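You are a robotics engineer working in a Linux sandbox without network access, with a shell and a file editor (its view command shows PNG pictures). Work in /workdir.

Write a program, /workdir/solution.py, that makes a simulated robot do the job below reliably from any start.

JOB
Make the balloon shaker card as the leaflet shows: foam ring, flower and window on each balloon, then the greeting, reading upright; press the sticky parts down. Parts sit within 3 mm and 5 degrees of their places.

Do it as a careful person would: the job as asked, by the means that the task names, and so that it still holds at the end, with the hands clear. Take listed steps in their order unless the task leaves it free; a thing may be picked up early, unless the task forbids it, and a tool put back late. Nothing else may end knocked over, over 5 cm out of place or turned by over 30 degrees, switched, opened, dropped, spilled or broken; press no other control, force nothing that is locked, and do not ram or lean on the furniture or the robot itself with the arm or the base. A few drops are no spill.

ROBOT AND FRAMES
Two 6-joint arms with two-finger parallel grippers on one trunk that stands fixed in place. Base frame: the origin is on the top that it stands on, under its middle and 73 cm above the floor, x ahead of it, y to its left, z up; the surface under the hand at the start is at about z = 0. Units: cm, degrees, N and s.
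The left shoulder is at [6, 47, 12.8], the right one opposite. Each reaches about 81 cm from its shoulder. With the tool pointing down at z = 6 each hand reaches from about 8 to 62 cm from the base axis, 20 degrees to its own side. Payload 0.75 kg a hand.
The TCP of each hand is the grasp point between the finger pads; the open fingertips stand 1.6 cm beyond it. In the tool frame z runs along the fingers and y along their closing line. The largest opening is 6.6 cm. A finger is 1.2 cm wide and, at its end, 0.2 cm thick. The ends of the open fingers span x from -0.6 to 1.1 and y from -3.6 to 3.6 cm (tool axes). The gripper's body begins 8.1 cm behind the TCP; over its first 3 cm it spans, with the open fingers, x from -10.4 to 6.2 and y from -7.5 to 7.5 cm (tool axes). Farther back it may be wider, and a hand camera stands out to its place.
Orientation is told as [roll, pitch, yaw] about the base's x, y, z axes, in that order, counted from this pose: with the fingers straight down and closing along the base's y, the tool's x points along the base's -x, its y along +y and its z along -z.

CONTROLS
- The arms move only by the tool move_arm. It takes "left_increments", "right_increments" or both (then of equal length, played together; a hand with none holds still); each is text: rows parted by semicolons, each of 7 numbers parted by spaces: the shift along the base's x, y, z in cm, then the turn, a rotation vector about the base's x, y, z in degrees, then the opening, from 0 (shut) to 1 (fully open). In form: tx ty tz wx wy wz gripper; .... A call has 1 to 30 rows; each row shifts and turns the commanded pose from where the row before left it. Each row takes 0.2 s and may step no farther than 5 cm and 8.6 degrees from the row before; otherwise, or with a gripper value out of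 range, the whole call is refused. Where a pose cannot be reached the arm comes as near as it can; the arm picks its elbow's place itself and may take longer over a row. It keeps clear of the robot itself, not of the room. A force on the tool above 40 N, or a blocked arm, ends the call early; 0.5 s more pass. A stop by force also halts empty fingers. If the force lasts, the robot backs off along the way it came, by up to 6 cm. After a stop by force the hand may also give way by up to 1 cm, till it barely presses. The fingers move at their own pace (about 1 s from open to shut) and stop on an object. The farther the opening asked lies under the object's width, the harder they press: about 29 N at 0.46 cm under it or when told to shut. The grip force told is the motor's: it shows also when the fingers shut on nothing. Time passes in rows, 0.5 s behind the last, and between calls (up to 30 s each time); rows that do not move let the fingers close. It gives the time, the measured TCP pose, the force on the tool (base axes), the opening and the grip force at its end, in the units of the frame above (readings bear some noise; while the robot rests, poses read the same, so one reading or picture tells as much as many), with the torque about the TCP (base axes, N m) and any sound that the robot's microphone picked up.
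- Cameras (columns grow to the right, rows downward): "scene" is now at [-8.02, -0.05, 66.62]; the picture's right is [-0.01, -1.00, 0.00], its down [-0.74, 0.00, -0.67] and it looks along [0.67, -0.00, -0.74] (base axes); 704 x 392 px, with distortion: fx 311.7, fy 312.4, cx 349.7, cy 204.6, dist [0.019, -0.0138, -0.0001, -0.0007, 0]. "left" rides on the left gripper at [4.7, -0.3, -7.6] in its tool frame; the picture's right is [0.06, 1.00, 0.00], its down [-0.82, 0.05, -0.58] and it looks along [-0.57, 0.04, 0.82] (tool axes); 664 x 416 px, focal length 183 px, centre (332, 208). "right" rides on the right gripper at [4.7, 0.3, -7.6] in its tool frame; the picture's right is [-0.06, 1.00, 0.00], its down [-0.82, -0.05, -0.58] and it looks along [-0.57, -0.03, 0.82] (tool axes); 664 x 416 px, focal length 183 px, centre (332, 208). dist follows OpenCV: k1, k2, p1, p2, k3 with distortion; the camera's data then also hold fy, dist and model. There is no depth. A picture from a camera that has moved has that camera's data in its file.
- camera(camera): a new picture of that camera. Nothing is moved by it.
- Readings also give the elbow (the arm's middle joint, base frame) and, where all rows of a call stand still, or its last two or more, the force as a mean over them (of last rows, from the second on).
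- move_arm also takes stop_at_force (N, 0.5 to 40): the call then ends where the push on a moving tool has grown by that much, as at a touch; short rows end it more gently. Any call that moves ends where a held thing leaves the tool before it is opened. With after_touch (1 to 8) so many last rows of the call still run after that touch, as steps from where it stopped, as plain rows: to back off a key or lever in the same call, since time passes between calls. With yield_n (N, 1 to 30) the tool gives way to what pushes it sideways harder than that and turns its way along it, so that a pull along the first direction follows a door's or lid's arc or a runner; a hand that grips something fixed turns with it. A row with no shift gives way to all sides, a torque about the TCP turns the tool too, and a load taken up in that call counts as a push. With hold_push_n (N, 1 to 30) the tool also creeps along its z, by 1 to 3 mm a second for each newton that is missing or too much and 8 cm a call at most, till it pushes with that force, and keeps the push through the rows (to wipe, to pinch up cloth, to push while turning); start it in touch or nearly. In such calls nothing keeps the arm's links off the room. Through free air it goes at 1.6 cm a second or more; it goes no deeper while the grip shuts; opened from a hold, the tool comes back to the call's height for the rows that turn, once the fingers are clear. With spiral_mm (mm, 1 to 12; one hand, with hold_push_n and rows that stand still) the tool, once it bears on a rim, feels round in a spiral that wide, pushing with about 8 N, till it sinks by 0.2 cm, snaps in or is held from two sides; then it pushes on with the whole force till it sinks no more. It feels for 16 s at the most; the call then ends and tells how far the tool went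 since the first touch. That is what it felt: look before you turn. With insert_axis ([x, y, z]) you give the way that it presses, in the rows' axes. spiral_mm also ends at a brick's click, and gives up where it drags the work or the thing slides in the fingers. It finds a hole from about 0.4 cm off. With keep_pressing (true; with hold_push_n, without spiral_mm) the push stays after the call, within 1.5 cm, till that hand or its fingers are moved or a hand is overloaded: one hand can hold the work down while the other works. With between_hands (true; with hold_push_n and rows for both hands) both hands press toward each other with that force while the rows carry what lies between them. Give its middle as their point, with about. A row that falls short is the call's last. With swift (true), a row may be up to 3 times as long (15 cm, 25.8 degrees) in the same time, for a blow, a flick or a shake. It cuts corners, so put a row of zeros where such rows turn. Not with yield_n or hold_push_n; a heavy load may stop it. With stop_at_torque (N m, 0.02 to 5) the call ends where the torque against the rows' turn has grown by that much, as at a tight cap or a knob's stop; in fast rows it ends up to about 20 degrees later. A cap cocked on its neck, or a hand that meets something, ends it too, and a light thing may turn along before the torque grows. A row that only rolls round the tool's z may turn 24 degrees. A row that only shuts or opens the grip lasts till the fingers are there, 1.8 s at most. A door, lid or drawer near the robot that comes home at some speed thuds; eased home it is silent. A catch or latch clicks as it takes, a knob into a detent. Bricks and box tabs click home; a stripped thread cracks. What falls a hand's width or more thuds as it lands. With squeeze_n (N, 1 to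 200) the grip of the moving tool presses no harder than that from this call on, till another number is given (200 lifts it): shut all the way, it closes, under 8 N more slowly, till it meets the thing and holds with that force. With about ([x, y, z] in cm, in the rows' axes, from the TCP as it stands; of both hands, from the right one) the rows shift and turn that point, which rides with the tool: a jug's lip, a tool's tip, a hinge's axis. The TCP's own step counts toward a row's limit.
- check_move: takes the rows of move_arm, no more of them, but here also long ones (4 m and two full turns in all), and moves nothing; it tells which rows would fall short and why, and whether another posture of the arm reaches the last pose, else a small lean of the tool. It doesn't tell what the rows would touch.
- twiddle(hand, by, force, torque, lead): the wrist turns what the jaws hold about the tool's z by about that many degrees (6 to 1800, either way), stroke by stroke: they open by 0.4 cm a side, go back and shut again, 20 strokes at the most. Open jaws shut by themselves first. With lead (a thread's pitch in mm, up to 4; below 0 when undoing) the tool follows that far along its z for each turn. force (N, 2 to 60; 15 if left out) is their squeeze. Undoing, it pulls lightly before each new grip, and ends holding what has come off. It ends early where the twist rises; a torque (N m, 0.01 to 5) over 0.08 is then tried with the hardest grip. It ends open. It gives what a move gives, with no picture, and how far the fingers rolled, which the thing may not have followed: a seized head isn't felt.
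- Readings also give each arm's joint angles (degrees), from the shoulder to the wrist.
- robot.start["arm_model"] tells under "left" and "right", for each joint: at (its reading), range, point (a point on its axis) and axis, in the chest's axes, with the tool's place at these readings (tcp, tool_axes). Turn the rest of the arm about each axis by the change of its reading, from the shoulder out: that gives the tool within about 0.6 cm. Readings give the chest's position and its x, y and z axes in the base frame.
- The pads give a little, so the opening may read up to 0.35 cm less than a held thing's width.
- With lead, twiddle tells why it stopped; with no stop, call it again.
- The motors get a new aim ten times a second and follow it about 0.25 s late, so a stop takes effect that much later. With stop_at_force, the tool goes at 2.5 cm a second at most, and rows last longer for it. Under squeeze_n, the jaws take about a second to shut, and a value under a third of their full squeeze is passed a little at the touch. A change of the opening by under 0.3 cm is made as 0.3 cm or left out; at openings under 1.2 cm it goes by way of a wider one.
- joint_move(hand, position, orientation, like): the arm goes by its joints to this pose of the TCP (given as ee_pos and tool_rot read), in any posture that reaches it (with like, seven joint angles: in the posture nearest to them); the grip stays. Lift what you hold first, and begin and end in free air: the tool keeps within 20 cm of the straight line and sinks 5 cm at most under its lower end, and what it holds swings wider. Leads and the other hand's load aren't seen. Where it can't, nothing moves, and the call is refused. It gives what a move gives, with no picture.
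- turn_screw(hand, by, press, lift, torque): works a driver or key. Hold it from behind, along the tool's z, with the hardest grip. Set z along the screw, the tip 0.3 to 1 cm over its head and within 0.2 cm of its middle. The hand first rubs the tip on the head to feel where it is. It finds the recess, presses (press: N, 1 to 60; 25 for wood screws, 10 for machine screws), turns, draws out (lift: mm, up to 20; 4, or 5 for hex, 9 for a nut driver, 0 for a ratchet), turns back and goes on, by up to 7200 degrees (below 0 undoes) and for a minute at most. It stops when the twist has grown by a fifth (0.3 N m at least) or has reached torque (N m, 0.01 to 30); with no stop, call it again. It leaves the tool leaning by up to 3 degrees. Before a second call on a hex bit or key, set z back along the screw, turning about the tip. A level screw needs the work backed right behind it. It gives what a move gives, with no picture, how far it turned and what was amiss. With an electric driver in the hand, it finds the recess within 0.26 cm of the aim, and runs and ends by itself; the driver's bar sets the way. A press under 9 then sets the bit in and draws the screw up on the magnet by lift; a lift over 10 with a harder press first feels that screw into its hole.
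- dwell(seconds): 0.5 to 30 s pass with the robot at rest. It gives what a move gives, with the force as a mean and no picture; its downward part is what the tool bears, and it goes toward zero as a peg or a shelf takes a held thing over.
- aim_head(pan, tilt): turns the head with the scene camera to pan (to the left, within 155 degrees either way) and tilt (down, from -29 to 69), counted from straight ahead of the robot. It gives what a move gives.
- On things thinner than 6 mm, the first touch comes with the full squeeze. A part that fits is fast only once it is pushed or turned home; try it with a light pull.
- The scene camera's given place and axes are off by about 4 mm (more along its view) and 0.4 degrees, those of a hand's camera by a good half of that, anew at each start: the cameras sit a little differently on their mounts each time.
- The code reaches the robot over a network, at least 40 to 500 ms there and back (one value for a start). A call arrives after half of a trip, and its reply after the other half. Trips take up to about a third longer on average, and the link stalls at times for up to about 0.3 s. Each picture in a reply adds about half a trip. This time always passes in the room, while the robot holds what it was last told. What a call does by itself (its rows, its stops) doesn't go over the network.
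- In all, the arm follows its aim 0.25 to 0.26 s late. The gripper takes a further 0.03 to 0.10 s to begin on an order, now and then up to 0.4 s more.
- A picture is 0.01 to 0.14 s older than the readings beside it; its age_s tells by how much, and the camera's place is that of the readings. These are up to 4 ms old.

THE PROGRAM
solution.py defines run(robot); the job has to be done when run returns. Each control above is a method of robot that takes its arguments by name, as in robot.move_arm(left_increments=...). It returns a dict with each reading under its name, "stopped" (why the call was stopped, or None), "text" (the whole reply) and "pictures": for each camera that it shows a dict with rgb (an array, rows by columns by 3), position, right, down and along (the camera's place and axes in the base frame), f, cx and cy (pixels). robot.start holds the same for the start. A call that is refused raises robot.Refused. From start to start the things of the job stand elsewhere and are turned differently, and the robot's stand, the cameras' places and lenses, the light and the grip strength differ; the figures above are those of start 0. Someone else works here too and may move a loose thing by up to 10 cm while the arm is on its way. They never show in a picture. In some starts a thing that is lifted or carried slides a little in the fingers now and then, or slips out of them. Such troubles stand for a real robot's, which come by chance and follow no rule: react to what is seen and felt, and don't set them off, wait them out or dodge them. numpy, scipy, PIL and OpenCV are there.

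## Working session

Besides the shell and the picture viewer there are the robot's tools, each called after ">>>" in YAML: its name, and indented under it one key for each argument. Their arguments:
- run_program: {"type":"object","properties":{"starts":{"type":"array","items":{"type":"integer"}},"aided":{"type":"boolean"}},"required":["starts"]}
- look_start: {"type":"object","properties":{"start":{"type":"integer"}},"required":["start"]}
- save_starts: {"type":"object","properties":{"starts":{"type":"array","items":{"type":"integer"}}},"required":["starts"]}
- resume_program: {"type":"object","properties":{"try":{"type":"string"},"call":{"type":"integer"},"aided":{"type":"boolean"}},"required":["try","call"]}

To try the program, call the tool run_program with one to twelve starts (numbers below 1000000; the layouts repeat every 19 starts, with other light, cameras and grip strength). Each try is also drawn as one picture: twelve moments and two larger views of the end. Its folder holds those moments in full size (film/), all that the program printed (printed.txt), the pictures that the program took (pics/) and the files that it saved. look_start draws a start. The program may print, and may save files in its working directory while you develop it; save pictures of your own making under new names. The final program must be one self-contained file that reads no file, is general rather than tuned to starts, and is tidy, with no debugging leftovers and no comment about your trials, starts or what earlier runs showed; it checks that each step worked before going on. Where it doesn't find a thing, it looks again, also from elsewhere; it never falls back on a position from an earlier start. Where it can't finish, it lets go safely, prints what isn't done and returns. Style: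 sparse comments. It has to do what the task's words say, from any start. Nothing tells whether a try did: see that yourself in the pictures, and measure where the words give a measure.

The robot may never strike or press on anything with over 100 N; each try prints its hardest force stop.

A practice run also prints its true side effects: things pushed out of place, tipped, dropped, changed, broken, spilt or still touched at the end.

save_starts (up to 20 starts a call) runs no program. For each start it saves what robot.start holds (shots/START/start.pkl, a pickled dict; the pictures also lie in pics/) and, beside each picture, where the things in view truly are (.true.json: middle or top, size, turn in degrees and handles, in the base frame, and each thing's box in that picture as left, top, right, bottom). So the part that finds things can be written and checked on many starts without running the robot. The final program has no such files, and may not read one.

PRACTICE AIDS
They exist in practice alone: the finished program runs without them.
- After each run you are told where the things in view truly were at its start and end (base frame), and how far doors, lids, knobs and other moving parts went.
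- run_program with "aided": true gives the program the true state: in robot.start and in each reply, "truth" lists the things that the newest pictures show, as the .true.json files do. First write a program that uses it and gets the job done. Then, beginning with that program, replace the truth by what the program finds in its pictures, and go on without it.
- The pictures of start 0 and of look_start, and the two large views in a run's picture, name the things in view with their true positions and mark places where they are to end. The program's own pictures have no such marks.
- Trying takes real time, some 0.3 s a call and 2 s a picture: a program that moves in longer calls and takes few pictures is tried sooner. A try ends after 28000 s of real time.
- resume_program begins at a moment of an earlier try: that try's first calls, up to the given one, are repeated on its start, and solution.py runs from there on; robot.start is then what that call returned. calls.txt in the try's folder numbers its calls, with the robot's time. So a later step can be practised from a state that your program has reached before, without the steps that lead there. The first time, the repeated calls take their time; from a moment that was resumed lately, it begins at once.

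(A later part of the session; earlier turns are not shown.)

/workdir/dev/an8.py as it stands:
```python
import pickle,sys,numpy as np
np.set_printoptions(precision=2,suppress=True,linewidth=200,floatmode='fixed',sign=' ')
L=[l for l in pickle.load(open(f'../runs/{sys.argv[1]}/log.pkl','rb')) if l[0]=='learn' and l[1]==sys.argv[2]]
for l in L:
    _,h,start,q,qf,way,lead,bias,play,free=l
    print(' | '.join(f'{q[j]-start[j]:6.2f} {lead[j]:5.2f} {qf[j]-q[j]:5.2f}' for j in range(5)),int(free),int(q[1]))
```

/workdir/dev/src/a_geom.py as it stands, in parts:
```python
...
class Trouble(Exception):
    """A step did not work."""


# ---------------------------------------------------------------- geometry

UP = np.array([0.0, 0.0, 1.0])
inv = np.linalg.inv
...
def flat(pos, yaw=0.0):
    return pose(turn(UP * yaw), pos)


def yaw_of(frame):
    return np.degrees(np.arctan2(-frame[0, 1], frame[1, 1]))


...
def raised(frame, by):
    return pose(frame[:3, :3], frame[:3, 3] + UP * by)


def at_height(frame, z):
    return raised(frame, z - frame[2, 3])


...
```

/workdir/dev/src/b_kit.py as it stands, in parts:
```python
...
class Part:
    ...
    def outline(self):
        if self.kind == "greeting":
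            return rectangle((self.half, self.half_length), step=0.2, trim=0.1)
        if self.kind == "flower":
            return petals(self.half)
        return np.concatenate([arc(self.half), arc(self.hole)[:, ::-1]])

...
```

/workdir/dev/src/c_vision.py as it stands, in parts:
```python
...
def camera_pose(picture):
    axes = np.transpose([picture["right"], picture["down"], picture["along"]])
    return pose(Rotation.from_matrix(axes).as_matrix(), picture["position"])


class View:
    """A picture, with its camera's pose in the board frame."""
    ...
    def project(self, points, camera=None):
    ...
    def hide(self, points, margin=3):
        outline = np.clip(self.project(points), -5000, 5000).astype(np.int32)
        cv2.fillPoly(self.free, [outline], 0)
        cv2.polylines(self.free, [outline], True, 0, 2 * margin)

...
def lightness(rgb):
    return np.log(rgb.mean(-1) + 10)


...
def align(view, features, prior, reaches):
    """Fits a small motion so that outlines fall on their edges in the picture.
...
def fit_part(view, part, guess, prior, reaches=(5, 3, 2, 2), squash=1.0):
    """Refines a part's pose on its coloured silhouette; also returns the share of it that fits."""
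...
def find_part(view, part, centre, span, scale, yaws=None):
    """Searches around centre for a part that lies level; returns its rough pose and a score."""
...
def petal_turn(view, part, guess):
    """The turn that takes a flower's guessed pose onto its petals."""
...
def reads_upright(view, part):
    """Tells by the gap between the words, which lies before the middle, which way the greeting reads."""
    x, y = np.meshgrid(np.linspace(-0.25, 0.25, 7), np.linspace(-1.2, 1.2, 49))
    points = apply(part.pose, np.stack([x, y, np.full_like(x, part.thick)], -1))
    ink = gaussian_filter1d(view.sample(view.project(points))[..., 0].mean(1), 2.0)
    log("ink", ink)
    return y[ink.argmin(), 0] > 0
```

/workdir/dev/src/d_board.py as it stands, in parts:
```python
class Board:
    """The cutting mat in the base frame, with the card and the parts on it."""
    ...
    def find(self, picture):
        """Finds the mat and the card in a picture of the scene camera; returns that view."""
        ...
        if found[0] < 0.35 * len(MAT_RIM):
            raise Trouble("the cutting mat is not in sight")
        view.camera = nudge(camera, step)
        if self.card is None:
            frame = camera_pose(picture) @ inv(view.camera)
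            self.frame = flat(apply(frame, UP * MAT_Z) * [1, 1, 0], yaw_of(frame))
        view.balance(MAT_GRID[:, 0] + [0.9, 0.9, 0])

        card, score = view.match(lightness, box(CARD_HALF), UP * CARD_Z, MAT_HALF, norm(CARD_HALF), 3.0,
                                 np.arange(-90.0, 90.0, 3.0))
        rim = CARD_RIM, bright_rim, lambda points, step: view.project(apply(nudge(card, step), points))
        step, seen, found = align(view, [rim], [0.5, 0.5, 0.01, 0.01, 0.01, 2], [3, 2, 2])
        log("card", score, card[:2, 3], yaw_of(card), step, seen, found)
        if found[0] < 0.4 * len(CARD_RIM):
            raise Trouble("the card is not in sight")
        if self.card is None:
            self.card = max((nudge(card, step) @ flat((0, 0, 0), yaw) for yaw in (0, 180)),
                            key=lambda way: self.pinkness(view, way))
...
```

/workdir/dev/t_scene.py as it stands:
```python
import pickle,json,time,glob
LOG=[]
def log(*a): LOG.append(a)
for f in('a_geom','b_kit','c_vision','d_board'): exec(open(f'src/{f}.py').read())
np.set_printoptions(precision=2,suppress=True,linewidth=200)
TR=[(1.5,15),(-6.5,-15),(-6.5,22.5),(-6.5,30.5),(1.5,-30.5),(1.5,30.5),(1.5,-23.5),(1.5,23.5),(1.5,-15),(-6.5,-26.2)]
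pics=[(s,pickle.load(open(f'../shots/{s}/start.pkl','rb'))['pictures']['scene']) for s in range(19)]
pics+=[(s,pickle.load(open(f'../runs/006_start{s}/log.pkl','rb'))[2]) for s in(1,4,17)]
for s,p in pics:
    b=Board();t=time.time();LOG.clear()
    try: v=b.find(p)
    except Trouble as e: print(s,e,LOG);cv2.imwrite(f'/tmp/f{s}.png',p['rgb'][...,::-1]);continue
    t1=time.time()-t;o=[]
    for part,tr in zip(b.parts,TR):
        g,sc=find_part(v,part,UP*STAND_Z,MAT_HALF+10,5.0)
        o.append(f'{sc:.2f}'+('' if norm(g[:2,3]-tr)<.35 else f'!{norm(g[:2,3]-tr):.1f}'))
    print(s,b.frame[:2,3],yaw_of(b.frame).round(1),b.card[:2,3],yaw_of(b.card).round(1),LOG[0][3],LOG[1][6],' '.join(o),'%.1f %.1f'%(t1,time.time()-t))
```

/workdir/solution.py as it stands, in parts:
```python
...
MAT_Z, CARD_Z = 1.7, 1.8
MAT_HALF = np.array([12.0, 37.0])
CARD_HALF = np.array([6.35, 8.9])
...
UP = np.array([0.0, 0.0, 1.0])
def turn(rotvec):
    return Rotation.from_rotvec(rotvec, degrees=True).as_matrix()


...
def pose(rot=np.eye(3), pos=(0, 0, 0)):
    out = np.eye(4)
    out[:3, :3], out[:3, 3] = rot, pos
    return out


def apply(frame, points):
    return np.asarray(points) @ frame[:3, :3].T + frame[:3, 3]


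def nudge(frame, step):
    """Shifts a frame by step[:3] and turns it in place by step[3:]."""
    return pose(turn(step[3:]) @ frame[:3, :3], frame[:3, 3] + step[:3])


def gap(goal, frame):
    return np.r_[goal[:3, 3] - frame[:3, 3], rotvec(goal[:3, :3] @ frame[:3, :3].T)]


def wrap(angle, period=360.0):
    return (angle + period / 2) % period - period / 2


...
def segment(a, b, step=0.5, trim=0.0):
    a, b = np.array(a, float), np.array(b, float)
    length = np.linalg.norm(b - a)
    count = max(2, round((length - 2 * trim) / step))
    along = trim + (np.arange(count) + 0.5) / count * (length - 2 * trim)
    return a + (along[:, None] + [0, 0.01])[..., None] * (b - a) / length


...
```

View /tmp/m.png

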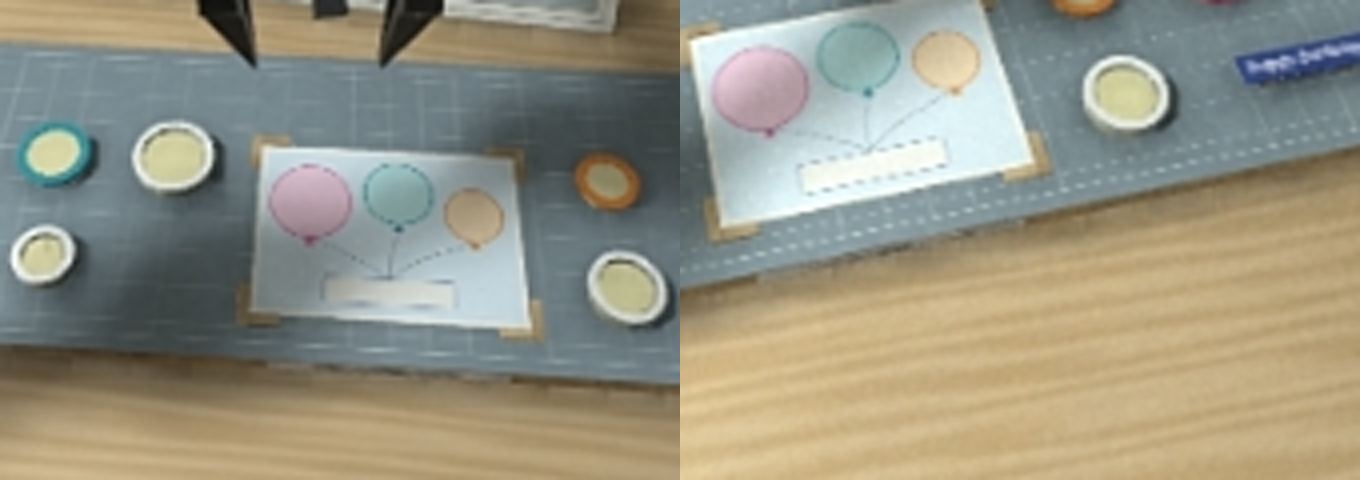

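```bash
cd /workdir/dev; python - <<'E'
s=open('src/d_board.py').read()
s=s.replace('''UP * CARD_Z, MAT_HALF, norm(CARD_HALF), 3.0,
                                 np.arange(-90.0, 90.0, 3.0))''','''UP * CARD_Z, MAT_HALF - 5, norm(CARD_HALF), 3.0,
                                 np.arange(-90.0, 90.0, 3.0))''')
open('src/d_board.py','w').write(s)
s=open('src/c_vision.py').read()
s=s.replace("return np.log(rgb.mean(-1) + 10)","return np.log(np.clip(rgb.mean(-1), 100, 220))")
open('src/c_vision.py','w').write(s)
E
python t_scene.py | grep -c sight
cat > src/e_arm.py <<'E'


# ---------------------------------------------------------------- arms

DOWN = np.diag([-1.0, 1.0, -1.0])
TIP = pose(pos=(0.25, 0.0, 1.6))  # middle of the fingertips' ends in the tool frame
MAX_OPENING = 6.6
JOINTS = [0, 1, 3, 4, 5, 6]
JOINT_PLAY = np.array([0.14, 0.85, 0.33, 0.12, 0.17, 0.11])  # half the dead band that friction leaves
JOINT_SCATTER = np.array([0.06, 0.13, 0.2, 0.11, 0.2, 0.1])
JOINT_STIFFNESS = np.array([7.0, 7.0, 8.0, 3.0, 3.0, 3.0])  # N cm per square degree
SHOULDER = [1]
LEVEL_JOINTS = [0, 3, 4, 5]  # these hardly change the fingertips' height


def level(pos, yaw, lean=0.0):
    """A pose of the fingertips: pointing down, leaning outward about their closing line."""
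    return pose(turn(UP * yaw) @ turn([0, -lean, 0]) @ DOWN, pos)


def eased(count):
    return 1 - np.linspace(1, 0, count + 1)[1:] ** 1.4


class Chain:
    """Kinematics of one arm, from its joints to the fingertips."""

    def __init__(self, model, chest):
        self.at = np.array(model["at"])[JOINTS]
        self.range = np.array(model["range"])[JOINTS]
        self.points = apply(chest, np.array(model["point"])[JOINTS])
        axes = np.array(model["axis"])[JOINTS] @ chest[:3, :3].T
        self.axes = axes / norm(axes, axis=1, keepdims=True)
        tool = pose(Rotation.from_matrix(np.transpose(model["tool_axes"])).as_matrix(), model["tcp"])
        self.end = chest @ tool @ TIP

    def forward(self, q):
        frame, axes, points = np.eye(4), [], []
        for rot, axis, point in zip(turn(self.axes * (q - self.at)[:, None]), self.axes, self.points):
            axes.append(frame[:3, :3] @ axis)
            points.append(apply(frame, point))
            frame = frame @ pose(rot, point - rot @ point)
        end = frame @ self.end
        return end, np.vstack([np.radians(np.cross(axes, end[:3, 3] - points).T), np.transpose(axes)])

    def inverse(self, goal, q):
        for _ in range(30):
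            end, jacobian = self.forward(q)
            change = np.linalg.solve(jacobian.T @ jacobian + 1e-5 * np.eye(6), jacobian.T @ gap(goal, end))
            q = q + change / max(1.0, np.abs(change).max() / 15)
            if np.abs(change).max() < 1e-3:
                break
        return q

    def reaches(self, goal, q):
        """Whether a pose can be had with the elbow well bent and no joint near its stop."""
        q = self.inverse(goal, q)
        return (norm(gap(goal, self.forward(q)[0])) < 0.05 and q[2] > 44
                and (np.abs(q - self.range.mean(1)) < np.diff(self.range)[:, 0] / 2 - 5).all())


class Arm:
    """Moves the fingertips by the arm's readings, leading each joint by the play that its friction leaves."""

    def __init__(self, robot, side):
        self.robot, self.side = robot, side
        start = robot.start
        self.chain = Chain(start["arm_model"][side], pose(np.transpose(start["chest axes"]), start["chest position"]))
        self.read(start)
        self.aim = self.end
        self.grip = min(self.width / MAX_OPENING, 1.0)
        self.bands = np.column_stack([np.zeros(6), JOINT_PLAY])
        self.doubt = np.array([np.diag([0.4, 0.25 * play]) ** 2 for play in JOINT_PLAY])

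    def read(self, reply):
        rot = Rotation.from_euler("xyz", reply[self.side + "_tool_rot"], degrees=True).as_matrix() @ DOWN
        self.end = pose(rot, reply[self.side + "_ee_pos"]) @ TIP
        q = np.array(reply[self.side + "_joint angles"])[JOINTS]
        end, jacobian = self.chain.forward(q)
        weight = jacobian.T / np.square([0.02, 0.02, 0.02, 0.08, 0.08, 0.08])
        self.q = q + np.linalg.solve(weight @ jacobian + np.eye(6) / 0.06 ** 2, weight @ gap(self.end, end))
        self.width = reply[self.side + "_gripper_width"]
        self.force = np.array(reply.get(self.side + "_mean force", reply[self.side + "_wrist_force"]))

    def send(self, aims, **options):
        rows = []
        for aim in aims:
            step = gap(aim @ inv(TIP), self.aim @ inv(TIP))
            count = int(max(norm(step[:3]) / 4.9, norm(step[3:]) / 8.4)) + 1
            rows += [" ".join(f"{v:.4f}" for v in (*step / count, self.grip))] * count
            self.aim = aim
        for first in range(0, len(rows), 30):
            reply = self.robot.move_arm(**{self.side + "_increments": ";".join(rows[first:first + 30])}, **options)
            self.read(reply)
            log("move", self.side, self.aim, reply)
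            if reply["stopped"]:
                self.aim = self.end
                raise Trouble(f"the {self.side} arm was stopped: {reply['stopped']}")

    def swing(self, goal):
        """Moves by the joints to a pose in free air, after which the commanded pose is known exactly."""
        tool = goal @ inv(TIP)
        angles = Rotation.from_matrix(tool[:3, :3] @ DOWN).as_euler("xyz", degrees=True)
        like = np.insert(self.chain.inverse(goal, self.q), 2, 0.0)
        self.read(self.robot.joint_move(hand=self.side, position=tool[:3, 3].tolist(), orientation=angles.tolist(),
                                        like=like.tolist()))
        self.aim = goal

    def band(self, q):
        """Middle and half width of each joint's dead band; the shoulder's grows with its load."""
        return self.bands[:, 0], self.bands[:, 1] + 0.6 * np.sin(np.radians(q[1])) * np.eye(6)[1]

    def follow(self, path, free=True):
        """Runs the joints through a path and leaves them free of strain; in free air it learns their play."""
        start = self.q
        ways = np.sign(np.diff(path, axis=0, prepend=[start]))
        middle, half = self.band(start)
        aims = list(np.linspace(self.chain.inverse(self.aim, start), start + middle + ways[0] * half * 0.9, 4)[1:])
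        for q, way in zip(path, ways):
            middle, half = self.band(q)
            aims.append(q + middle + way * half)
        aims += [aims[-1], aims[-1], q + middle]
        self.send([self.chain.forward(aim)[0] for aim in aims])
        log("learn", self.side, start, q, self.q, way, aims[-2] - self.q, self.bands.copy(), None, free)
        self.doubt += np.diag([0.008, 0.003]) ** 2 * (np.abs(q - start).max() + 3) ** 2
        for j in np.flatnonzero(way * free):
            row = np.array([1, way[j]])
            gain = self.doubt[j] @ row / (row @ self.doubt[j] @ row + JOINT_SCATTER[j] ** 2)
            self.bands[j] += gain * np.clip(q[j] - self.q[j], -1.5, 1.5)
            self.doubt[j] -= np.outer(gain, row @ self.doubt[j])

    def move(self, goal, speed):
        """Goes along a straight line, at speed cm a row."""
        q, path = self.q, []
        origin, total = self.chain.forward(q)[0], gap(goal, self.end)
        for share in eased(int(max(norm(total[:3]) / speed, norm(total[3:]) / 7) * 1.4) + 3):
            q = self.chain.inverse(nudge(origin, total * share), q)
            path.append(q)
        if norm(gap(nudge(origin, total), self.chain.forward(q)[0])) > 0.5:
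            raise Trouble(f"the {self.side} arm cannot reach that far")
        self.follow(np.array(path))

    def trim(self, step, joints, free=True):
        """Makes a short step with those of the joints whose help outweighs their scatter."""
        tolerance = np.array([0.05, 0.05, 0.1, 1.5, 1.5, 0.6])
        jacobian, step = self.chain.forward(self.q)[1] / tolerance[:, None], step / tolerance
        options = []
        for mask in list(product((False, True), repeat=len(joints)))[1:]:
            chosen, change = np.compress(mask, joints), np.zeros(6)
            change[chosen] = np.linalg.lstsq(jacobian[:, chosen], step, rcond=None)[0]
            scatter = np.square(jacobian * JOINT_SCATTER)[:, chosen].sum()
            options.append((np.square(step - jacobian @ change).sum() + 0.5 * scatter, change))
        change = min(options, key=lambda option: option[0])[1]
        self.follow(self.q + np.outer(eased(3 + int(np.abs(change).max() * 1.5)), change), free)

    def shoulder_step(self, rise):
        """How the fingertips move when the shoulder alone raises them by so much."""
        column = self.chain.forward(self.q)[1][:, SHOULDER[0]]
        return column * rise / column[2]

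    def bear(self, q, forces):
        """Pushes straight down from the joint angles q, with about these forces in turn."""
        levers = -self.chain.forward(q)[1][2]
        middle, half = self.band(q)
        slack = np.sign(levers) * half * (np.abs(levers) > 0.15)
        leads = [levers * force / JOINT_STIFFNESS + slack * min(force / 3, 1) for force in forces]
        self.send([self.chain.forward(q + middle + lead)[0] for lead in leads])

    def set_opening(self, width, squeeze=200):
        self.grip = min(width / MAX_OPENING, 1.0)
        self.send([self.aim] * 3, squeeze_n=squeeze)
E
cat > src/f_hand.py <<'E'


TRAVEL_Z = 6.0
FINGER_SHADE = np.array([(0.49, 0, 0), (1.3, 1.94, -4), (1.3, 30, -4), (-9, 30, -7), (-9, 0, -7),
                         (-2.6, 0.3, -6), (-0.49, 0, 0)])


def finger_edges(width):
    edge = np.concatenate([segment((1.04, 1.36, -2.69), (0.49, 0.168, 0), 0.2, 0.3),
                           segment((0.49, 0, 0), (-0.49, 0, 0), 0.07, 0.15),
                           segment((-0.49, 0, 0), (-1.45, 0.268, -2.69), 0.2, 0.3)]) + [0, width / 2, 0]
    return np.concatenate([edge, edge[:, ::-1] * [1, -1, 1]])


class Hand(Arm):
    """An arm guided by its camera, which tells how far the fingertips truly are from their reading."""

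    def __init__(self, robot, side, board):
        super().__init__(robot, side)
        self.board = board
        self.outward = 1 if side == "left" else -1
        self.rest = level((30, 40 * self.outward, 24), -45 * self.outward)
        self.rest_q = self.chain.inverse(self.rest, self.q)
        self.parked = False
        self.error = np.zeros(6)
        self.mount = inv(self.end) @ camera_pose(robot.start["pictures"][side])
        self.calibrated = False
        self.load = None
        self.held = None

    @property
    def tip(self):
        return nudge(inv(self.board.frame) @ self.end, self.error)

    def reading_for(self, tip):
        return self.board.frame @ nudge(tip, -self.error)

    def reaches(self, tip):
        return all(self.chain.reaches(self.reading_for(at_height(tip, z)), self.rest_q) for z in (tip[2, 3], TRAVEL_Z))

    def go(self, tip, speed=3.0):
        self.move(self.reading_for(tip), speed)

    def rise(self, z=TRAVEL_Z):
        if self.tip[2, 3] < z - 0.7:
            self.go(at_height(self.tip, z), speed=0.8)

    def park(self):
        if not self.parked:
            if self.end[2, 3] < 18:
                self.rise()
                self.move(nudge(at_height(self.end, 14), np.r_[-2, 6 * self.outward, 0, 0, 0, 0]), 3.0)
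            self.swing(self.rest)
            self.parked = True

    def travel(self, tip):
        """Goes over the things on the board to a place above tip."""
        if self.parked:
            self.parked = False
            self.go(nudge(at_height(tip, 12), np.r_[-1, 4 * self.outward, 0, 0, 0, 0]), speed=4.0)
            if not self.calibrated:
                self.calibrate()
        self.rise()
        self.go(at_height(tip, TRAVEL_Z))

    def picture(self):
        reply = self.robot.camera(camera=self.side)
        self.truth = reply.get("truth")  # dev
        return reply["pictures"][self.side]

    def calibrate(self):
        """Finds where the camera sits on the hand, from the outline of the open fingers."""
        self.set_opening(MAX_OPENING)
        view = View(self.picture(), self.mount)
        edges = finger_edges(self.width), dark_rim, lambda points, step: view.project(points, nudge(self.mount, step))
        step, seen, found = align(view, [edges], [0.3, 0.3, 0.3, 0.25, 0.25, 0.25], [24, 16, 8, 4, 2, 2])
        log("calib", self.side, step, seen, found)
        if found[0] < 0.7 * seen[0]:
            raise Trouble(f"the {self.side} camera does not show the fingers clearly")
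        self.mount, self.calibrated = nudge(self.mount, step), True
        self.track(view)

    def look(self):
        return self.track(View(self.picture(), self.mount))

    def track(self, view):
        view.camera = self.tip @ self.mount
        for side in (1, -1):
            view.hide(apply(self.tip, (FINGER_SHADE + [0, self.width / 2, 0]) * [1, side, 1]))
        free = view.free.copy()
        if self.load:
            view.hide(apply(self.tip @ self.held, self.load.outline()[:72 if self.load.hole else None, 0]), 6)
        log("pre", self.side, view.rgb.astype(np.uint8), view.camera, self.mount, self.width, self.truth, self.board.card, self.load and self.load.name, self.held)
        self.card_seen = self.board.track(view)
        view.free = free
        self.error = gap(view.camera @ inv(self.mount), inv(self.board.frame) @ self.end)
        log("look", self.side, self.tip, self.error, self.board.card)
        return view

    def miss(self, goal):
        """The way to a pose, as a step in the base frame."""
        return (gap(goal, self.tip).reshape(2, 3) @ self.board.frame[:3, :3].T).ravel()

    def aside(self, goal):
        """The way to a pose that is left once the shoulder has seen to the height."""
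        miss = self.miss(goal)
        return miss - self.shoulder_step(miss[2]), -miss[2]

    def square_up(self, goal, tolerance):
        for _ in range(7):
            aside, _ = self.aside(goal)
            if norm(aside[:2]) < tolerance and abs(aside[5]) < 1.0:
                break
            self.trim(aside, LEVEL_JOINTS)
            log("say", "square", self.aside(goal))

    def sink(self, goal, tolerance, tries=7, free=True):
        for _ in range(tries):
            _, height = self.aside(goal)
            if abs(height) < tolerance or height < 0 and not free:
                break
            self.trim(self.shoulder_step(-height), SHOULDER, free)
            log("say", "sink", self.aside(goal))

    def hover(self, goal, height):
        """The pose from which the shoulder alone lowers the fingertips onto goal."""
        return nudge(goal, (self.shoulder_step(height).reshape(2, 3) @ self.board.frame[:3, :3]).ravel())
E
cat > src/g_job.py <<'E'


# ---------------------------------------------------------------- the job

GRIP_HEIGHT = {"ring": 0.15, "flower": 0.07, "window": -0.17, "greeting": 0.07}  # fingertips over the underside
SQUEEZE = 4.0
RING_SQUASH = 0.3
PRESS_FORCE = 18.0
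PLACE_TOLERANCE, TURN_TOLERANCE = 0.24, 4.0
FLAT = 0.01  # prior for what is known not to change


def grasp(frame, yaw, lean, height):
    """The fingertips' pose on a part; leaning fingers hold it near their lowest corners."""
    return level(frame[:3, 3] + UP * height, yaw, lean) @ pose(pos=(-0.35 * min(lean / 20, 1), 0, 0))


class Job:
    def __init__(self, robot):
        self.robot = robot
        self.board = Board()
        self.hands = [Hand(robot, side, self.board) for side in ("left", "right")]
        self.done = []

    def use(self, hand):
        for other in self.hands:
            if other is not hand:
                other.park()

    def survey(self, parts):
        """Finds the board and these parts with the scene camera."""
        self.use(None)
        missing = "the board"
        for pan, tilt in ((0, 58), (18, 52), (-18, 52), (0, 45)):
            self.robot.aim_head(pan=pan, tilt=tilt)
            try:
                view = self.board.find(self.robot.camera(camera="scene")["pictures"]["scene"])
            except Trouble:
                continue
            for part in parts:
                found, score = find_part(view, part, UP * STAND_Z, MAT_HALF + 8, 5.0)
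                log("say", "survey", part.name, found[:3, 3], score)
                part.pose = found if score > 0.17 else None
            parts = [part for part in parts if part.pose is None]
            if not parts:
                return
            missing = ", ".join(part.name for part in parts)
        raise Trouble(f"cannot find {missing}")

    def twist(self, part):
        """The turn that the part needs on its way to the card."""
        return wrap(yaw_of(self.board.card) - yaw_of(part.pose), part.period) if part.period else 0.0

    def plan(self, part):
        """Picks the hand, its yaw at the card and its lean, with the fingers clear of the next balloons."""
        home, twist, card_yaw = self.board.home(part), self.twist(part), yaw_of(self.board.card)
        turns = (90, -90) if part.kind == "greeting" else (67.5, -67.5, 90, -90, 45, -45)
        for lean, yaw in product(range(0, 36, 4), turns):
            for hand in sorted(self.hands, key=lambda hand: -hand.outward * yaw, reverse=True):
                yaw_home = card_yaw + yaw
                if hand.reaches(grasp(home, yaw_home, lean, 0)) and hand.reaches(grasp(part.pose, yaw_home - twist, lean, 0)):
                    log("say", "plan", part.name, hand.side, yaw, lean)
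                    return hand, yaw, lean
        raise Trouble(f"no hand can take the {part.name} to its place")

    def locate(self, view, part, span):
        """Measures a part that lies near its last known pose."""
        yaws = yaw_of(part.pose) + np.arange(-12.0, 13.0, 4.0)
        guess, score = find_part(view, part, part.pose[:3, 3], (span, span), 10.0, yaws)
        if part.kind == "flower":
            guess = guess @ flat((0, 0, 0), petal_turn(view, part, guess))
        fitted, share = fit_part(view, part, guess, [0.3, 0.3, FLAT, FLAT, FLAT, 5])
        log("part", part.name, "lie", fitted, score, share)
        if share < 0.4 or score < 0.15:
            raise Trouble(f"the {part.name} is not where it was")
        part.pose = fitted

    def inspect_load(self, hand):
        """Measures how the part sits between the fingers."""
        view, part = hand.look(), hand.load
        guess = hand.tip @ hand.held
        squash = min(hand.width / (2 * part.half), 1.0) if part.kind == "ring" else 1.0
        prior = [0.3, 0.3, 0.1, 2, 2, 5 if part.period else FLAT]
        fitted, share = fit_part(view, part, guess, prior, (8, 5, 3, 2, 2), squash)
        log("part", part.name, "held", fitted, 0, share)
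        if share < 0.4:
            raise Trouble(f"the {part.name} is not in the hand")
        hand.held, part.pose = inv(hand.tip) @ fitted, fitted

    def pick(self, part):
        hand, yaw, lean = self.plan(part)

        def goal():
            return grasp(part.pose, yaw_of(self.board.card) + yaw - self.twist(part), lean, GRIP_HEIGHT[part.kind])

        self.use(hand)
        hand.travel(goal())
        hand.set_opening(2 * part.half + 1.2)
        view = hand.look()
        self.locate(view, part, 2.0)
        if part.kind == "greeting":
            log("say", "upright", reads_upright(view, part))
        hand.go(hand.hover(goal(), 1.0), speed=1.0)
        self.locate(hand.look(), part, 0.5)
        hand.square_up(goal(), 0.12)
        hand.sink(goal(), 0.08)
        hand.square_up(goal(), 0.1)
        hand.sink(goal(), 0.1)

        hand.set_opening(2 * part.half - RING_SQUASH if part.kind == "ring" else 0, SQUEEZE)
        log("say", "closed", hand.width)
        if not part.period:
            part.pose = flat(part.pose[:3, 3], yaw_of(hand.tip))
        hand.load, hand.held = part, inv(hand.tip) @ raised(part.pose, 0.12 * (part.kind == "ring"))
        hand.held[1, 3] = 0
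        if abs(hand.width - 2 * part.half) > 0.5:
            raise Trouble(f"the fingers have missed the {part.name}")
        hand.rise()
        self.inspect_load(hand)
        return hand, yaw, lean

    def place(self, part, hand, yaw, lean):
        def goal():
            home = self.board.home(part)
            tip = level((0, 0, 0), yaw_of(self.board.card) + yaw, lean)
            if part.period:
                tip = flat((0, 0, 0), wrap(yaw_of(home) - yaw_of(tip @ hand.held), part.period)) @ tip
            tip[:3, 3] = home[:3, 3] - (tip @ hand.held)[:3, 3]
            floor = CARD_Z + (RING_THICK - 0.18 if part.kind == "flower" else 0)
            return raised(tip, max(floor - apply(tip, (0.49, 0, 0))[2], 0))

        hand.travel(goal())
        self.inspect_load(hand)
        hand.go(hand.hover(goal(), 1.1), speed=1.0)
        hand.square_up(goal(), 0.1)
        hand.sink(hand.hover(goal(), 0.4), 0.15, tries=2)
        self.inspect_load(hand)
        hand.square_up(goal(), 0.06)
        hand.sink(goal(), 0.06, tries=3, free=False)
        log("say", "down", hand.aside(goal()))
        part.pose = at_height(flat((hand.tip @ hand.held)[:3, 3], yaw_of(hand.tip @ hand.held)), self.board.home(part)[2, 3])
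        hand.set_opening(2 * part.half + (0.2 if part.kind == "flower" else 0.7))
        hand.load = None
        hand.rise(4.5)
        self.locate(hand.look(), part, 0.6)
        log("say", "PLACED", part.name, self.offset(part))

    def offset(self, part):
        """How far the part lies from its place, and by how much it is turned."""
        return norm((part.pose - self.board.home(part))[:2, 3]), abs(self.twist(part))

    def press(self, part):
        """Presses a part down at four spots, with the fingertips on the foam."""
        card_yaw = yaw_of(self.board.card)
        top = part.pose[:3, 3] + UP * part.thick
        hand = min(self.hands, key=lambda hand: norm(apply(self.board.frame, top) - hand.chain.points[0]))
        if part.kind == "greeting":
            strokes = [(0, 6.2), (0, 2.0)]
        else:
            across = 2 * part.hole + 0.3
            strokes = [(-90 * hand.outward, across), (0, across)]
        self.use(hand)
        for yaw, opening in strokes:
            def goal():
                return level(part.pose[:3, 3] + UP * part.thick, card_yaw + yaw)

            if hand.parked or norm((hand.tip - goal())[:2, 3]) > 2:
                hand.travel(goal())
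            hand.go(hand.hover(goal(), 1.5), speed=1.5)
            hand.set_opening(opening)
            self.locate(hand.look(), part, 0.5)
            hand.square_up(goal(), 0.1)
            hand.sink(hand.hover(goal(), 0.3), 0.15, tries=2)
            hand.square_up(goal(), 0.1)
            hand.sink(goal(), 0.08, tries=2, free=False)
            q, t0 = hand.q, hand.tip
            effort = PRESS_FORCE - 4
            hand.bear(q, [*np.linspace(0, effort, 7), *[effort] * 7])
            log("say", "PRESS", part.name, hand.force, gap(hand.tip, t0), hand.tip[:3, 3] - goal()[:3, 3])
            hand.bear(q, np.linspace(effort, 0, 4))
            hand.rise(4.2)

    def run(self):
        self.survey(self.board.parts)
        for part in self.board.parts:
            self.place(part, *self.pick(part))
            if part.kind != "flower":
                self.press(part)
        self.use(None)


def run(robot):
    Job(robot).run()
E
cat > src/z_dev.py <<'E'


import pickle, traceback
LOG = []
np.set_printoptions(precision=2, suppress=True, linewidth=200)
def log(*a):
    LOG.append(a)
    if a[0] == 'say': OUT.append(' '.join(str(round(x, 2) if isinstance(x, float) else x) for x in a[1:]))
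OUT = []
real_run = run
def run(robot):
    try:
        real_run(robot)
    except Exception:
        OUT.append(traceback.format_exc()); print(OUT[-1][-600:])
    finally:
        pickle.dump(LOG, open('log.pkl', 'wb')); open('say.txt', 'w').write('\n'.join(OUT) + '\n')
E
cat src/[a-z]_*.py > ../solution.py; python -c "
import pickle;print(pickle.load(open('../shots/0/start.pkl','rb'))['arm_model']['left']['range'])"; python -m py_compile ../solution.py
```

```text
0
[[-175.0, 175.0], [-104.0, 70.0], [0.0, 0.0], [2.0, 178.0], [-175.0, 175.0], [-105.0, 126.0], [-175.0, 175.0]]
```

```bash
cd /workdir/dev; python - <<'E'
s=open('src/g_job.py').read()
a=s.index('        turns = (90, -90)');b=s.index('        raise Trouble(f"no hand can')
s=s[:a]+'''        angles = (90, -90) if part.kind == "greeting" else (67.5, 90, 45)
        for lean, angle, hand in product(range(0, 36, 4), angles, self.by_distance(part)):
            yaw = -hand.outward * angle
            ends = grasp(home, card_yaw + yaw, lean, 0), grasp(part.pose, card_yaw + yaw - twist, lean, 0)
            if all(map(hand.reaches, ends)):
                log("say", "plan", part.name, hand.side, yaw, lean)
                return hand, yaw, lean
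'''+s[b:]
s=s.replace('''    def twist(self''','''    def by_distance(self, part):
        where = apply(self.board.frame, part.pose[:3, 3])
        return sorted(self.hands, key=lambda hand: norm(where - hand.chain.points[0]))

    def twist(self''')
s=s.replace('''        top = part.pose[:3, 3] + UP * part.thick
        hand = min(self.hands, key=lambda hand: norm(apply(self.board.frame, top) - hand.chain.points[0]))
''','''        hand = self.by_distance(part)[0]
''')
open('src/g_job.py','w').write(s)
E
cat src/[a-z]_*.py > ../solution.py
```

```text
(no output)
```

>>> run_program:
  starts: [3]
  aided: true

```text
start 3: the program ran to its end; ended at 48 s after 24 calls; force stops 0; side effects: sc ring large is still touched; picture: runs/013_start3/film.png
truly, at the start (base frame, cm): large sticky foam ring middle [33.5, 5.5, 2.9], turned -90.0 degrees; gold flower charm middle [25.5, 21.0, 2.8], turned -90.0 degrees; pink balloon window middle [33.5, -33.0, 2.7], turned -90.0 degrees; medium sticky foam ring middle [25.5, -24.5, 2.9], turned -90.0 degrees; purple flower charm middle [33.5, -40.0, 2.8], turned -90.0 degrees; teal balloon window middle [33.5, 14.0, 2.7], turned -90.0 degrees; small sticky foam ring middle [25.5, 13.0, 2.9], turned -90.0 degrees; red flower charm middle [33.5, 21.0, 2.8], turned -90.0 degrees; orange balloon window middle [33.5, -24.5, 2.7], turned -90.0 degrees; blue greeting strip middle [25.5, -35.7, 2.8], turned -90.0 degrees; yellow t-shirt middle [33.5, 41.6, 2.8], its own corners (two of the hem, then the upper outer ends) [[39.8, 39.8, 0.2], [36.9, 48.5, 0.2], [33.9, 51.2, 0.1], [37.9, 33.4, 0.1]], the middle of its top edge [23.5, 43.7, 0.2], 21% lying open; printed balloon card middle [29.2, -9.5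, 1.8], turned -90.0 degrees; shaker card board middle [32.0, -9.5, 1.4], turned -90.0 degrees; die sandwich leaflet middle [60.8, 78.6, 13.3], turned -90.0 degrees; shaker card leaflet middle [59.2, -4.3, 13.3], turned -93.0 degrees
truly, at the end (base frame, cm): large sticky foam ring middle [33.5, 5.5, 3.1], turned -91.0 degrees; gold flower charm middle [25.5, 21.0, 2.8], turned -90.0 degrees; pink balloon window middle [33.5, -33.0, 2.7], turned -90.0 degrees; medium sticky foam ring middle [25.5, -24.5, 2.9], turned -90.0 degrees; purple flower charm middle [33.5, -40.0, 2.8], turned -90.0 degrees; teal balloon window middle [33.5, 14.0, 2.7], turned -90.0 degrees; small sticky foam ring middle [25.5, 13.0, 2.9], turned -90.0 degrees; red flower charm middle [33.5, 21.0, 2.8], turned -90.0 degrees; orange balloon window middle [33.5, -24.5, 2.7], turned -90.0 degrees; blue greeting strip middle [25.5, -35.7, 2.8], turned -90.0 degrees; shaker card board middle [32.0, -9.5, 1.4], turned -90.0 degrees; printed balloon card middle [29.2, -9.5, 1.8], turned -90.0 degrees; shaker card leaflet middle [59.2, -4.3, 13.3], turned -93.0 degrees; yellow t-shirt middle [33.5, 41.6, 2.8], its own corners (two of the hem, then the upper outer ends) [[39.8, 39.8, 0.2], [36.9, 48.5, 0.2], [33.9, 51.2, 0.1], [37.9, 33.4, 0.1]], the middle of its top edge [23.5, 43.7, 0.2], 21% lying open
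 904, in pick
    hand.set_opening(2 * part.half - RING_SQUASH if part.kind == "ring" else 0, SQUEEZE)
    ~~~~~~~~~~~~~~~~^^^^^^^^^^^^^^^^^^^^^^^^^^^^^^^^^^^^^^^^^^^^^^^^^^^^^^^^^^^^^^^^^^^^
  File "solution.py", line 663, in set_opening
    self.send([self.aim] * 3, squeeze_n=squeeze)
    ~~~~~~~~~^^^^^^^^^^^^^^^^^^^^^^^^^^^^^^^^^^^
  File "solution.py", line 590, in send
    raise Trouble(f"the {self.side} arm was stopped: {reply['stopped']}")
<run_path>.Trouble: the left arm was stopped: stopped in row 3 (left hand): the held thing left the tool; the commanded pose is now the measured one
```

```bash
cd /workdir/dev; cat ../runs/013_start3/say.txt | head -24 | cut -c1-120; python - <<'E'
import pickle
L=pickle.load(open('../runs/013_start3/log.pkl','rb'))
r=[l for l in L if l[0]=='move'][-1][3];print(r['text'][:700]);print([t for t in r['truth'] if 'large' in t['name']])
for l in L:
    if l[0] in('calib','track'): print(l)
    if l[0]=='part': print(l[1:3],l[3][:3,3],l[4:])
E
tail -3 ../runs/013_start3/calls.txt | cut -c1-300
```

```text
survey large ring [ 1.6 15.   2.6] 0.58
survey medium ring [ -6.4 -15.    2.6] 0.59
survey small ring [-6.4 22.6  2.6] 0.64
survey gold flower [-6.6 30.6  2.6] 0.49
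survey purple flower [  1.6 -30.4   2.6] 0.56
survey red flower [ 1.6 30.6  2.6] 0.29
survey pink window [  1.6 -23.6   2.6] 0.38
survey teal window [ 1.4 23.4  2.6] 0.28
survey orange window [  1.4 -15.    2.6] 0.36
survey greeting [ -6.4 -26.2   2.6] 0.59
plan large ring left -67.5 4
square (array([ 0.03, -0.08,  0.  ,  0.06,  0.12,  0.19]), np.float64(0.9653472417499217))
sink (array([ 0.06, -0.19,  0.  , -0.05,  0.13,  0.18]), np.float64(0.24629497931444885))
sink (array([ 0.05, -0.2 ,  0.  , -0.16,  0.2 ,  0.17]), np.float64(-0.22288205422560334))
sink (array([ 0.05, -0.24,  0.  , -0.13,  0.21,  0.17]), np.float64(-0.25288205422560356))
sink (array([ 0.06, -0.36,  0.  , -0.37,  0.22,  0.06]), np.float64(-0.23261440498051963))
sink (array([ 0.11, -0.45,  0.  , -0.49,  0.14, -0.04]), np.float64(-0.10261440498051976))
sink (array([ 0.12, -0.54,  0.  , -0.51,  0.15, -0.04]), np.float64(-0.18245016226856411))
sink (array([ 0.1 , -0.56,  0.  , -0.46,  0.28, -0.05]), np.float64(-0.1826556337129017))
square (array([ 0.06, -0.01,  0.  ,  1.11,  0.31,  0.13]), np.float64(-0.2341184082521752))
sink (array([ 0.05, -0.19,  0.  ,  1.07,  0.31,  0.02]), np.float64(-0.2840230857026133))
sink (array([ 0.06, -0.37,  0.  ,  0.93,  0.32, -0.28]), np.float64(-0.08418370912047689))
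Traceback (most recent call last):
  File "solution.py", line 999, in run
clock: 48.2
left_ee_pos: [33.25, 5.07, 4.56]
left_tool_rot: [-1.4, -7.2, -63.7]
left_wrist_force: [2.9, -4.9, 0.9]
left_mean force: [4.15, -6.72, 0.23]
left_moment: [0.14, 0.03, -0.05]
left_gripper_width: 5.35
left_finger_force: 1.4
left_joint angles: [56.0, 29.4, 0.0, 83.4, 2.7, 60.3, -9.0]
left_elbow: [17.09, 30.51, 35.99]
right_ee_pos: [30.26, -39.82, 25.12]
right_tool_rot: [0.5, 0.8, 44.8]
right_wrist_force: [3.7, 0.6, 3.7]
right_mean force: [2.47, 0.78, 0.15]
right_moment: [-0.04, 0.17, 0.02]
right_gripper_width: 6.6
right_finger_force: 0.0
right_joint angles: [16.4, -19.3, 0.0, 105.5, 0.0, 94.8, -28.4]
right_elbow: [1.9, -48.2, 43.12]
left joints allow a turn about the tool's z of: [16
[{'name': 'large sticky foam ring', 'centre': [33.5, 5.5, 3.1], 'size': [5.6, 5.6, 0.5], 'yaw': -91.0, 'tilt': 0, 'foot_top_z': [2.8, 3.3]}]
('calib', 'left', array([-0.2757235 , -0.07856087,  0.24573935, -0.05769036, -0.01813723,
        0.14147265]), array([66.]), array([66]))
('track', array([787.,  86., 103.]), array([491,  67,  98]), array([-0.01403134, -0.00727448, -0.00403178]))
('track', array([507.,  79., 100.]), array([348,  28,  78]), array([-0.01847536, -0.0044023 ,  0.00969376]))
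('large ring', 'lie') [ 1.49789433 14.98356567  2.60129812] (0.7671817541122437, np.float64(0.7361111111111112))
('track', array([429.,  72.,  94.]), array([262,  32,  71]), array([-0.01382029, -0.00219488,  0.01067461]))
('large ring', 'lie') [ 1.49969557 14.99293617  2.60293984] (0.681755006313324, np.float64(0.7361111111111112))
22 43.4 s move_arm
23 45.8 s move_arm
24 48.2 s move_arm
```

```bash
cd /workdir/dev; python an8.py 013_start3 left
```

```text
 38.34  0.15 -0.01 |  37.65 -0.21  1.26 | -23.38 -0.72  0.39 |   0.94 -0.24  0.12 | -19.29 -0.05 -0.12 1 19
  1.65  0.08  0.07 |   8.09 -0.47  0.41 |  -3.85 -0.79  0.11 |   1.21  0.05 -0.03 |  -7.86  0.13 -0.19 1 28
  0.08 -0.00  0.10 |   0.42 -0.28 -0.01 |   2.88 -0.12  0.10 |   0.10  0.17 -0.13 |  -4.75 -0.02  0.05 1 29
  0.00 -0.02 -0.08 |   0.00 -1.11 -0.06 |   0.00 -0.48  0.06 |  -0.12 -0.35  0.15 |  -0.31 -0.12  0.13 1 29
  0.00 -0.07 -0.03 |   1.10  0.07 -0.35 |   0.00 -0.55  0.13 |   0.00 -0.08 -0.02 |   0.00  0.09  0.04 1 30
  0.00 -0.11  0.02 |   0.28 -0.39  0.23 |   0.00 -0.45  0.03 |   0.00 -0.02 -0.08 |   0.00  0.10  0.04 1 30
  0.00 -0.08 -0.02 |  -0.26 -2.24  0.21 |   0.00 -0.55  0.13 |   0.00 -0.09 -0.01 |   0.00  0.23 -0.09 1 30
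  0.00 -0.08 -0.02 |  -0.29 -2.47  0.25 |   0.00 -0.44  0.02 |   0.00  0.01 -0.11 |   0.00 -0.09  0.22 1 30
  0.00 -0.09 -0.00 |  -0.27 -2.34  0.00 |   0.00 -0.60  0.18 |   0.00 -0.08 -0.02 |   0.00  0.07  0.07 1 30
  0.00 -0.06 -0.04 |  -0.12 -2.41  0.07 |   0.00 -0.68  0.26 |   0.00 -0.06 -0.04 |   0.00  0.25 -0.11 1 30
  0.00 -0.09 -0.01 |  -0.21 -2.53  0.17 |   0.00 -0.48  0.06 |   0.00 -0.05 -0.05 |   0.00  0.23 -0.09 1 29
  0.00 -0.09 -0.00 |   0.00 -1.30 -0.03 |   0.00 -0.72  0.30 |   0.71 -0.04  0.14 |  -1.35  0.28 -0.30 1 30
  0.00  0.03 -0.13 |  -0.27 -2.52  0.12 |   0.00 -0.77  0.35 |   0.00 -0.21  0.05 |   0.00  0.27 -0.04 1 29
  0.00 -0.04 -0.06 |  -0.33 -2.31 -0.12 |   0.00 -0.75  0.33 |   0.00  0.01 -0.16 |   0.00  0.23 -0.00 1 29
```

```bash
cd /workdir/dev; python - <<'E'
s=open('src/e_arm.py').read()
a=s.index('        for j in np.flatnonzero(way * free):');b=s.index('    def move(self')
s=s[:a]+'''        for j, short in enumerate(np.clip(q - self.q, -1.5, 1.5) if free else ()):
            row = np.array([1, way[j]])
            gain = self.doubt[j] @ row / (row @ self.doubt[j] @ row + JOINT_SCATTER[j] ** 2)
            self.bands[j] += short * (gain if way[j] else row)
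            self.doubt[j] -= np.outer(gain, row @ self.doubt[j]) * abs(way[j])

'''+s[b:]
s=s.replace('''                raise Trouble(f"the {self.side} arm was stopped: {reply['stopped']}")''','''                raise (Slip if "held thing" in reply["stopped"] else Trouble)(reply["stopped"])''')
s=s.replace('''        self.send([self.aim] * 3, squeeze_n=squeeze)''','''        aim = self.aim
        try:
            self.send([aim] * 2, squeeze_n=squeeze)
        except Slip:
            self.send([aim])''')
s=s.replace("np.diag([0.4, 0.25 * play]) ** 2 for play in JOINT_PLAY","np.diag([0.3 + play, 0.2 * play]) ** 2 for play in JOINT_PLAY")
open('src/e_arm.py','w').write(s)
s=open('src/a_geom.py').read()
s=s.replace('''    """A step did not work."""
''','''    """A step did not work."""


class Slip(Trouble):
    """The fingers felt their load go."""
''')
open('src/a_geom.py','w').write(s)
s=open('src/z_dev.py').read()
s=s.replace("str(round(x, 2) if isinstance(x, float) else x) for x in a[1:]","fmt(x) for x in a[1:]").replace("OUT = []","OUT = []\ndef fmt(x): return ' '.join(map(fmt, x)) if isinstance(x, tuple) else f'{x:.2f}' if isinstance(x, float) else str(x)")
open('src/z_dev.py','w').write(s)
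E
cat src/[a-z]_*.py > ../solution.py
```

```text
(no output)
```

>>> run_program:
  starts: [3]
  aided: true

```text
start 3: the program ran to its end; ended at 254 s after 118 calls; force stops 0; side effects: sc ring small is still touched; picture: runs/014_start3/film.png
truly, at the start (base frame, cm): large sticky foam ring middle [33.5, 5.5, 2.9], turned -90.0 degrees; gold flower charm middle [25.5, 21.0, 2.8], turned -90.0 degrees; pink balloon window middle [33.5, -33.0, 2.7], turned -90.0 degrees; medium sticky foam ring middle [25.5, -24.5, 2.9], turned -90.0 degrees; purple flower charm middle [33.5, -40.0, 2.8], turned -90.0 degrees; teal balloon window middle [33.5, 14.0, 2.7], turned -90.0 degrees; small sticky foam ring middle [25.5, 13.0, 2.9], turned -90.0 degrees; red flower charm middle [33.5, 21.0, 2.8], turned -90.0 degrees; orange balloon window middle [33.5, -24.5, 2.7], turned -90.0 degrees; blue greeting strip middle [25.5, -35.7, 2.8], turned -90.0 degrees; yellow t-shirt middle [33.5, 41.6, 2.8], its own corners (two of the hem, then the upper outer ends) [[39.8, 39.8, 0.2], [36.9, 48.5, 0.2], [33.9, 51.2, 0.1], [37.9, 33.4, 0.1]], the middle of its top edge [23.5, 43.7, 0.2], 21% lying open; printed balloon card middle [29.2, -9.5, 1.8], turned -90.0 degrees; shaker card board middle [32.0, -9.5, 1.4], turned -90.0 degrees; die sandwich leaflet middle [60.8, 78.6, 13.3], turned -90.0 degrees; shaker card leaflet middle [59.2, -4.3, 13.3], turned -93.0 degrees
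truly, at the end (base frame, cm): large sticky foam ring middle [31.2, -4.1, 2.1], turned -92.0 degrees; gold flower charm middle [25.5, 21.0, 2.8], turned -90.0 degrees; pink balloon window middle [33.5, -33.0, 2.7], turned -90.0 degrees; medium sticky foam ring middle [32.3, -9.9, 2.1], turned -89.0 degrees; purple flower charm middle [33.5, -40.0, 2.8], turned -90.0 degrees; teal balloon window middle [33.5, 14.0, 2.7], turned -90.0 degrees; small sticky foam ring middle [31.0, -15.1, 6.6], turned -91.0 degrees; red flower charm middle [33.5, 21.0, 2.8], turned -90.0 degrees; orange balloon window middle [33.5, -24.5, 2.7], turned -90.0 degrees; blue greeting strip middle [25.5, -35.7, 2.8], turned -90.0 degrees; printed balloon card middle [29.2, -9.5, 1.8], turned -90.0 degrees; shaker card board middle [32.0, -9.5, 1.4], turned -90.0 degrees; yellow t-shirt middle [33.5, 41.6, 2.8], its own corners (two of the hem, then the upper outer ends) [[39.8, 39.8, 0.2], [36.9, 48.5, 0.2], [33.9, 51.2, 0.1], [37.9, 33.4, 0.1]], the middle of its top edge [23.5, 43.7, 0.2], 21% lying open; shaker card leaflet middle [59.2, -4.3, 13.3], turned -93.0 degrees
Traceback (most recent call last):
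  File "solution.py", line 1008, in run
    real_run(robot)
    ~~~~~~~~^^^^^^^
  File "solution.py", line 994, in run
    Job(robot).run()
    ~~~~~~~~~~~~~~^^
  File "solution.py", line 987, in run
    self.place(part, *self.pick(part))
    ~~~~~~~~~~^^^^^^^^^^^^^^^^^^^^^^^^
  File "solution.py", line 935, in place
    self.inspect_load(hand)
    ~~~~~~~~~~~~~~~~~^^^^^^
  File "solution.py", line 889, in inspect_load
    raise Trouble(f"the {part.name} is not in the hand")
<run_path>.Trouble: the small ring is not in the hand
```

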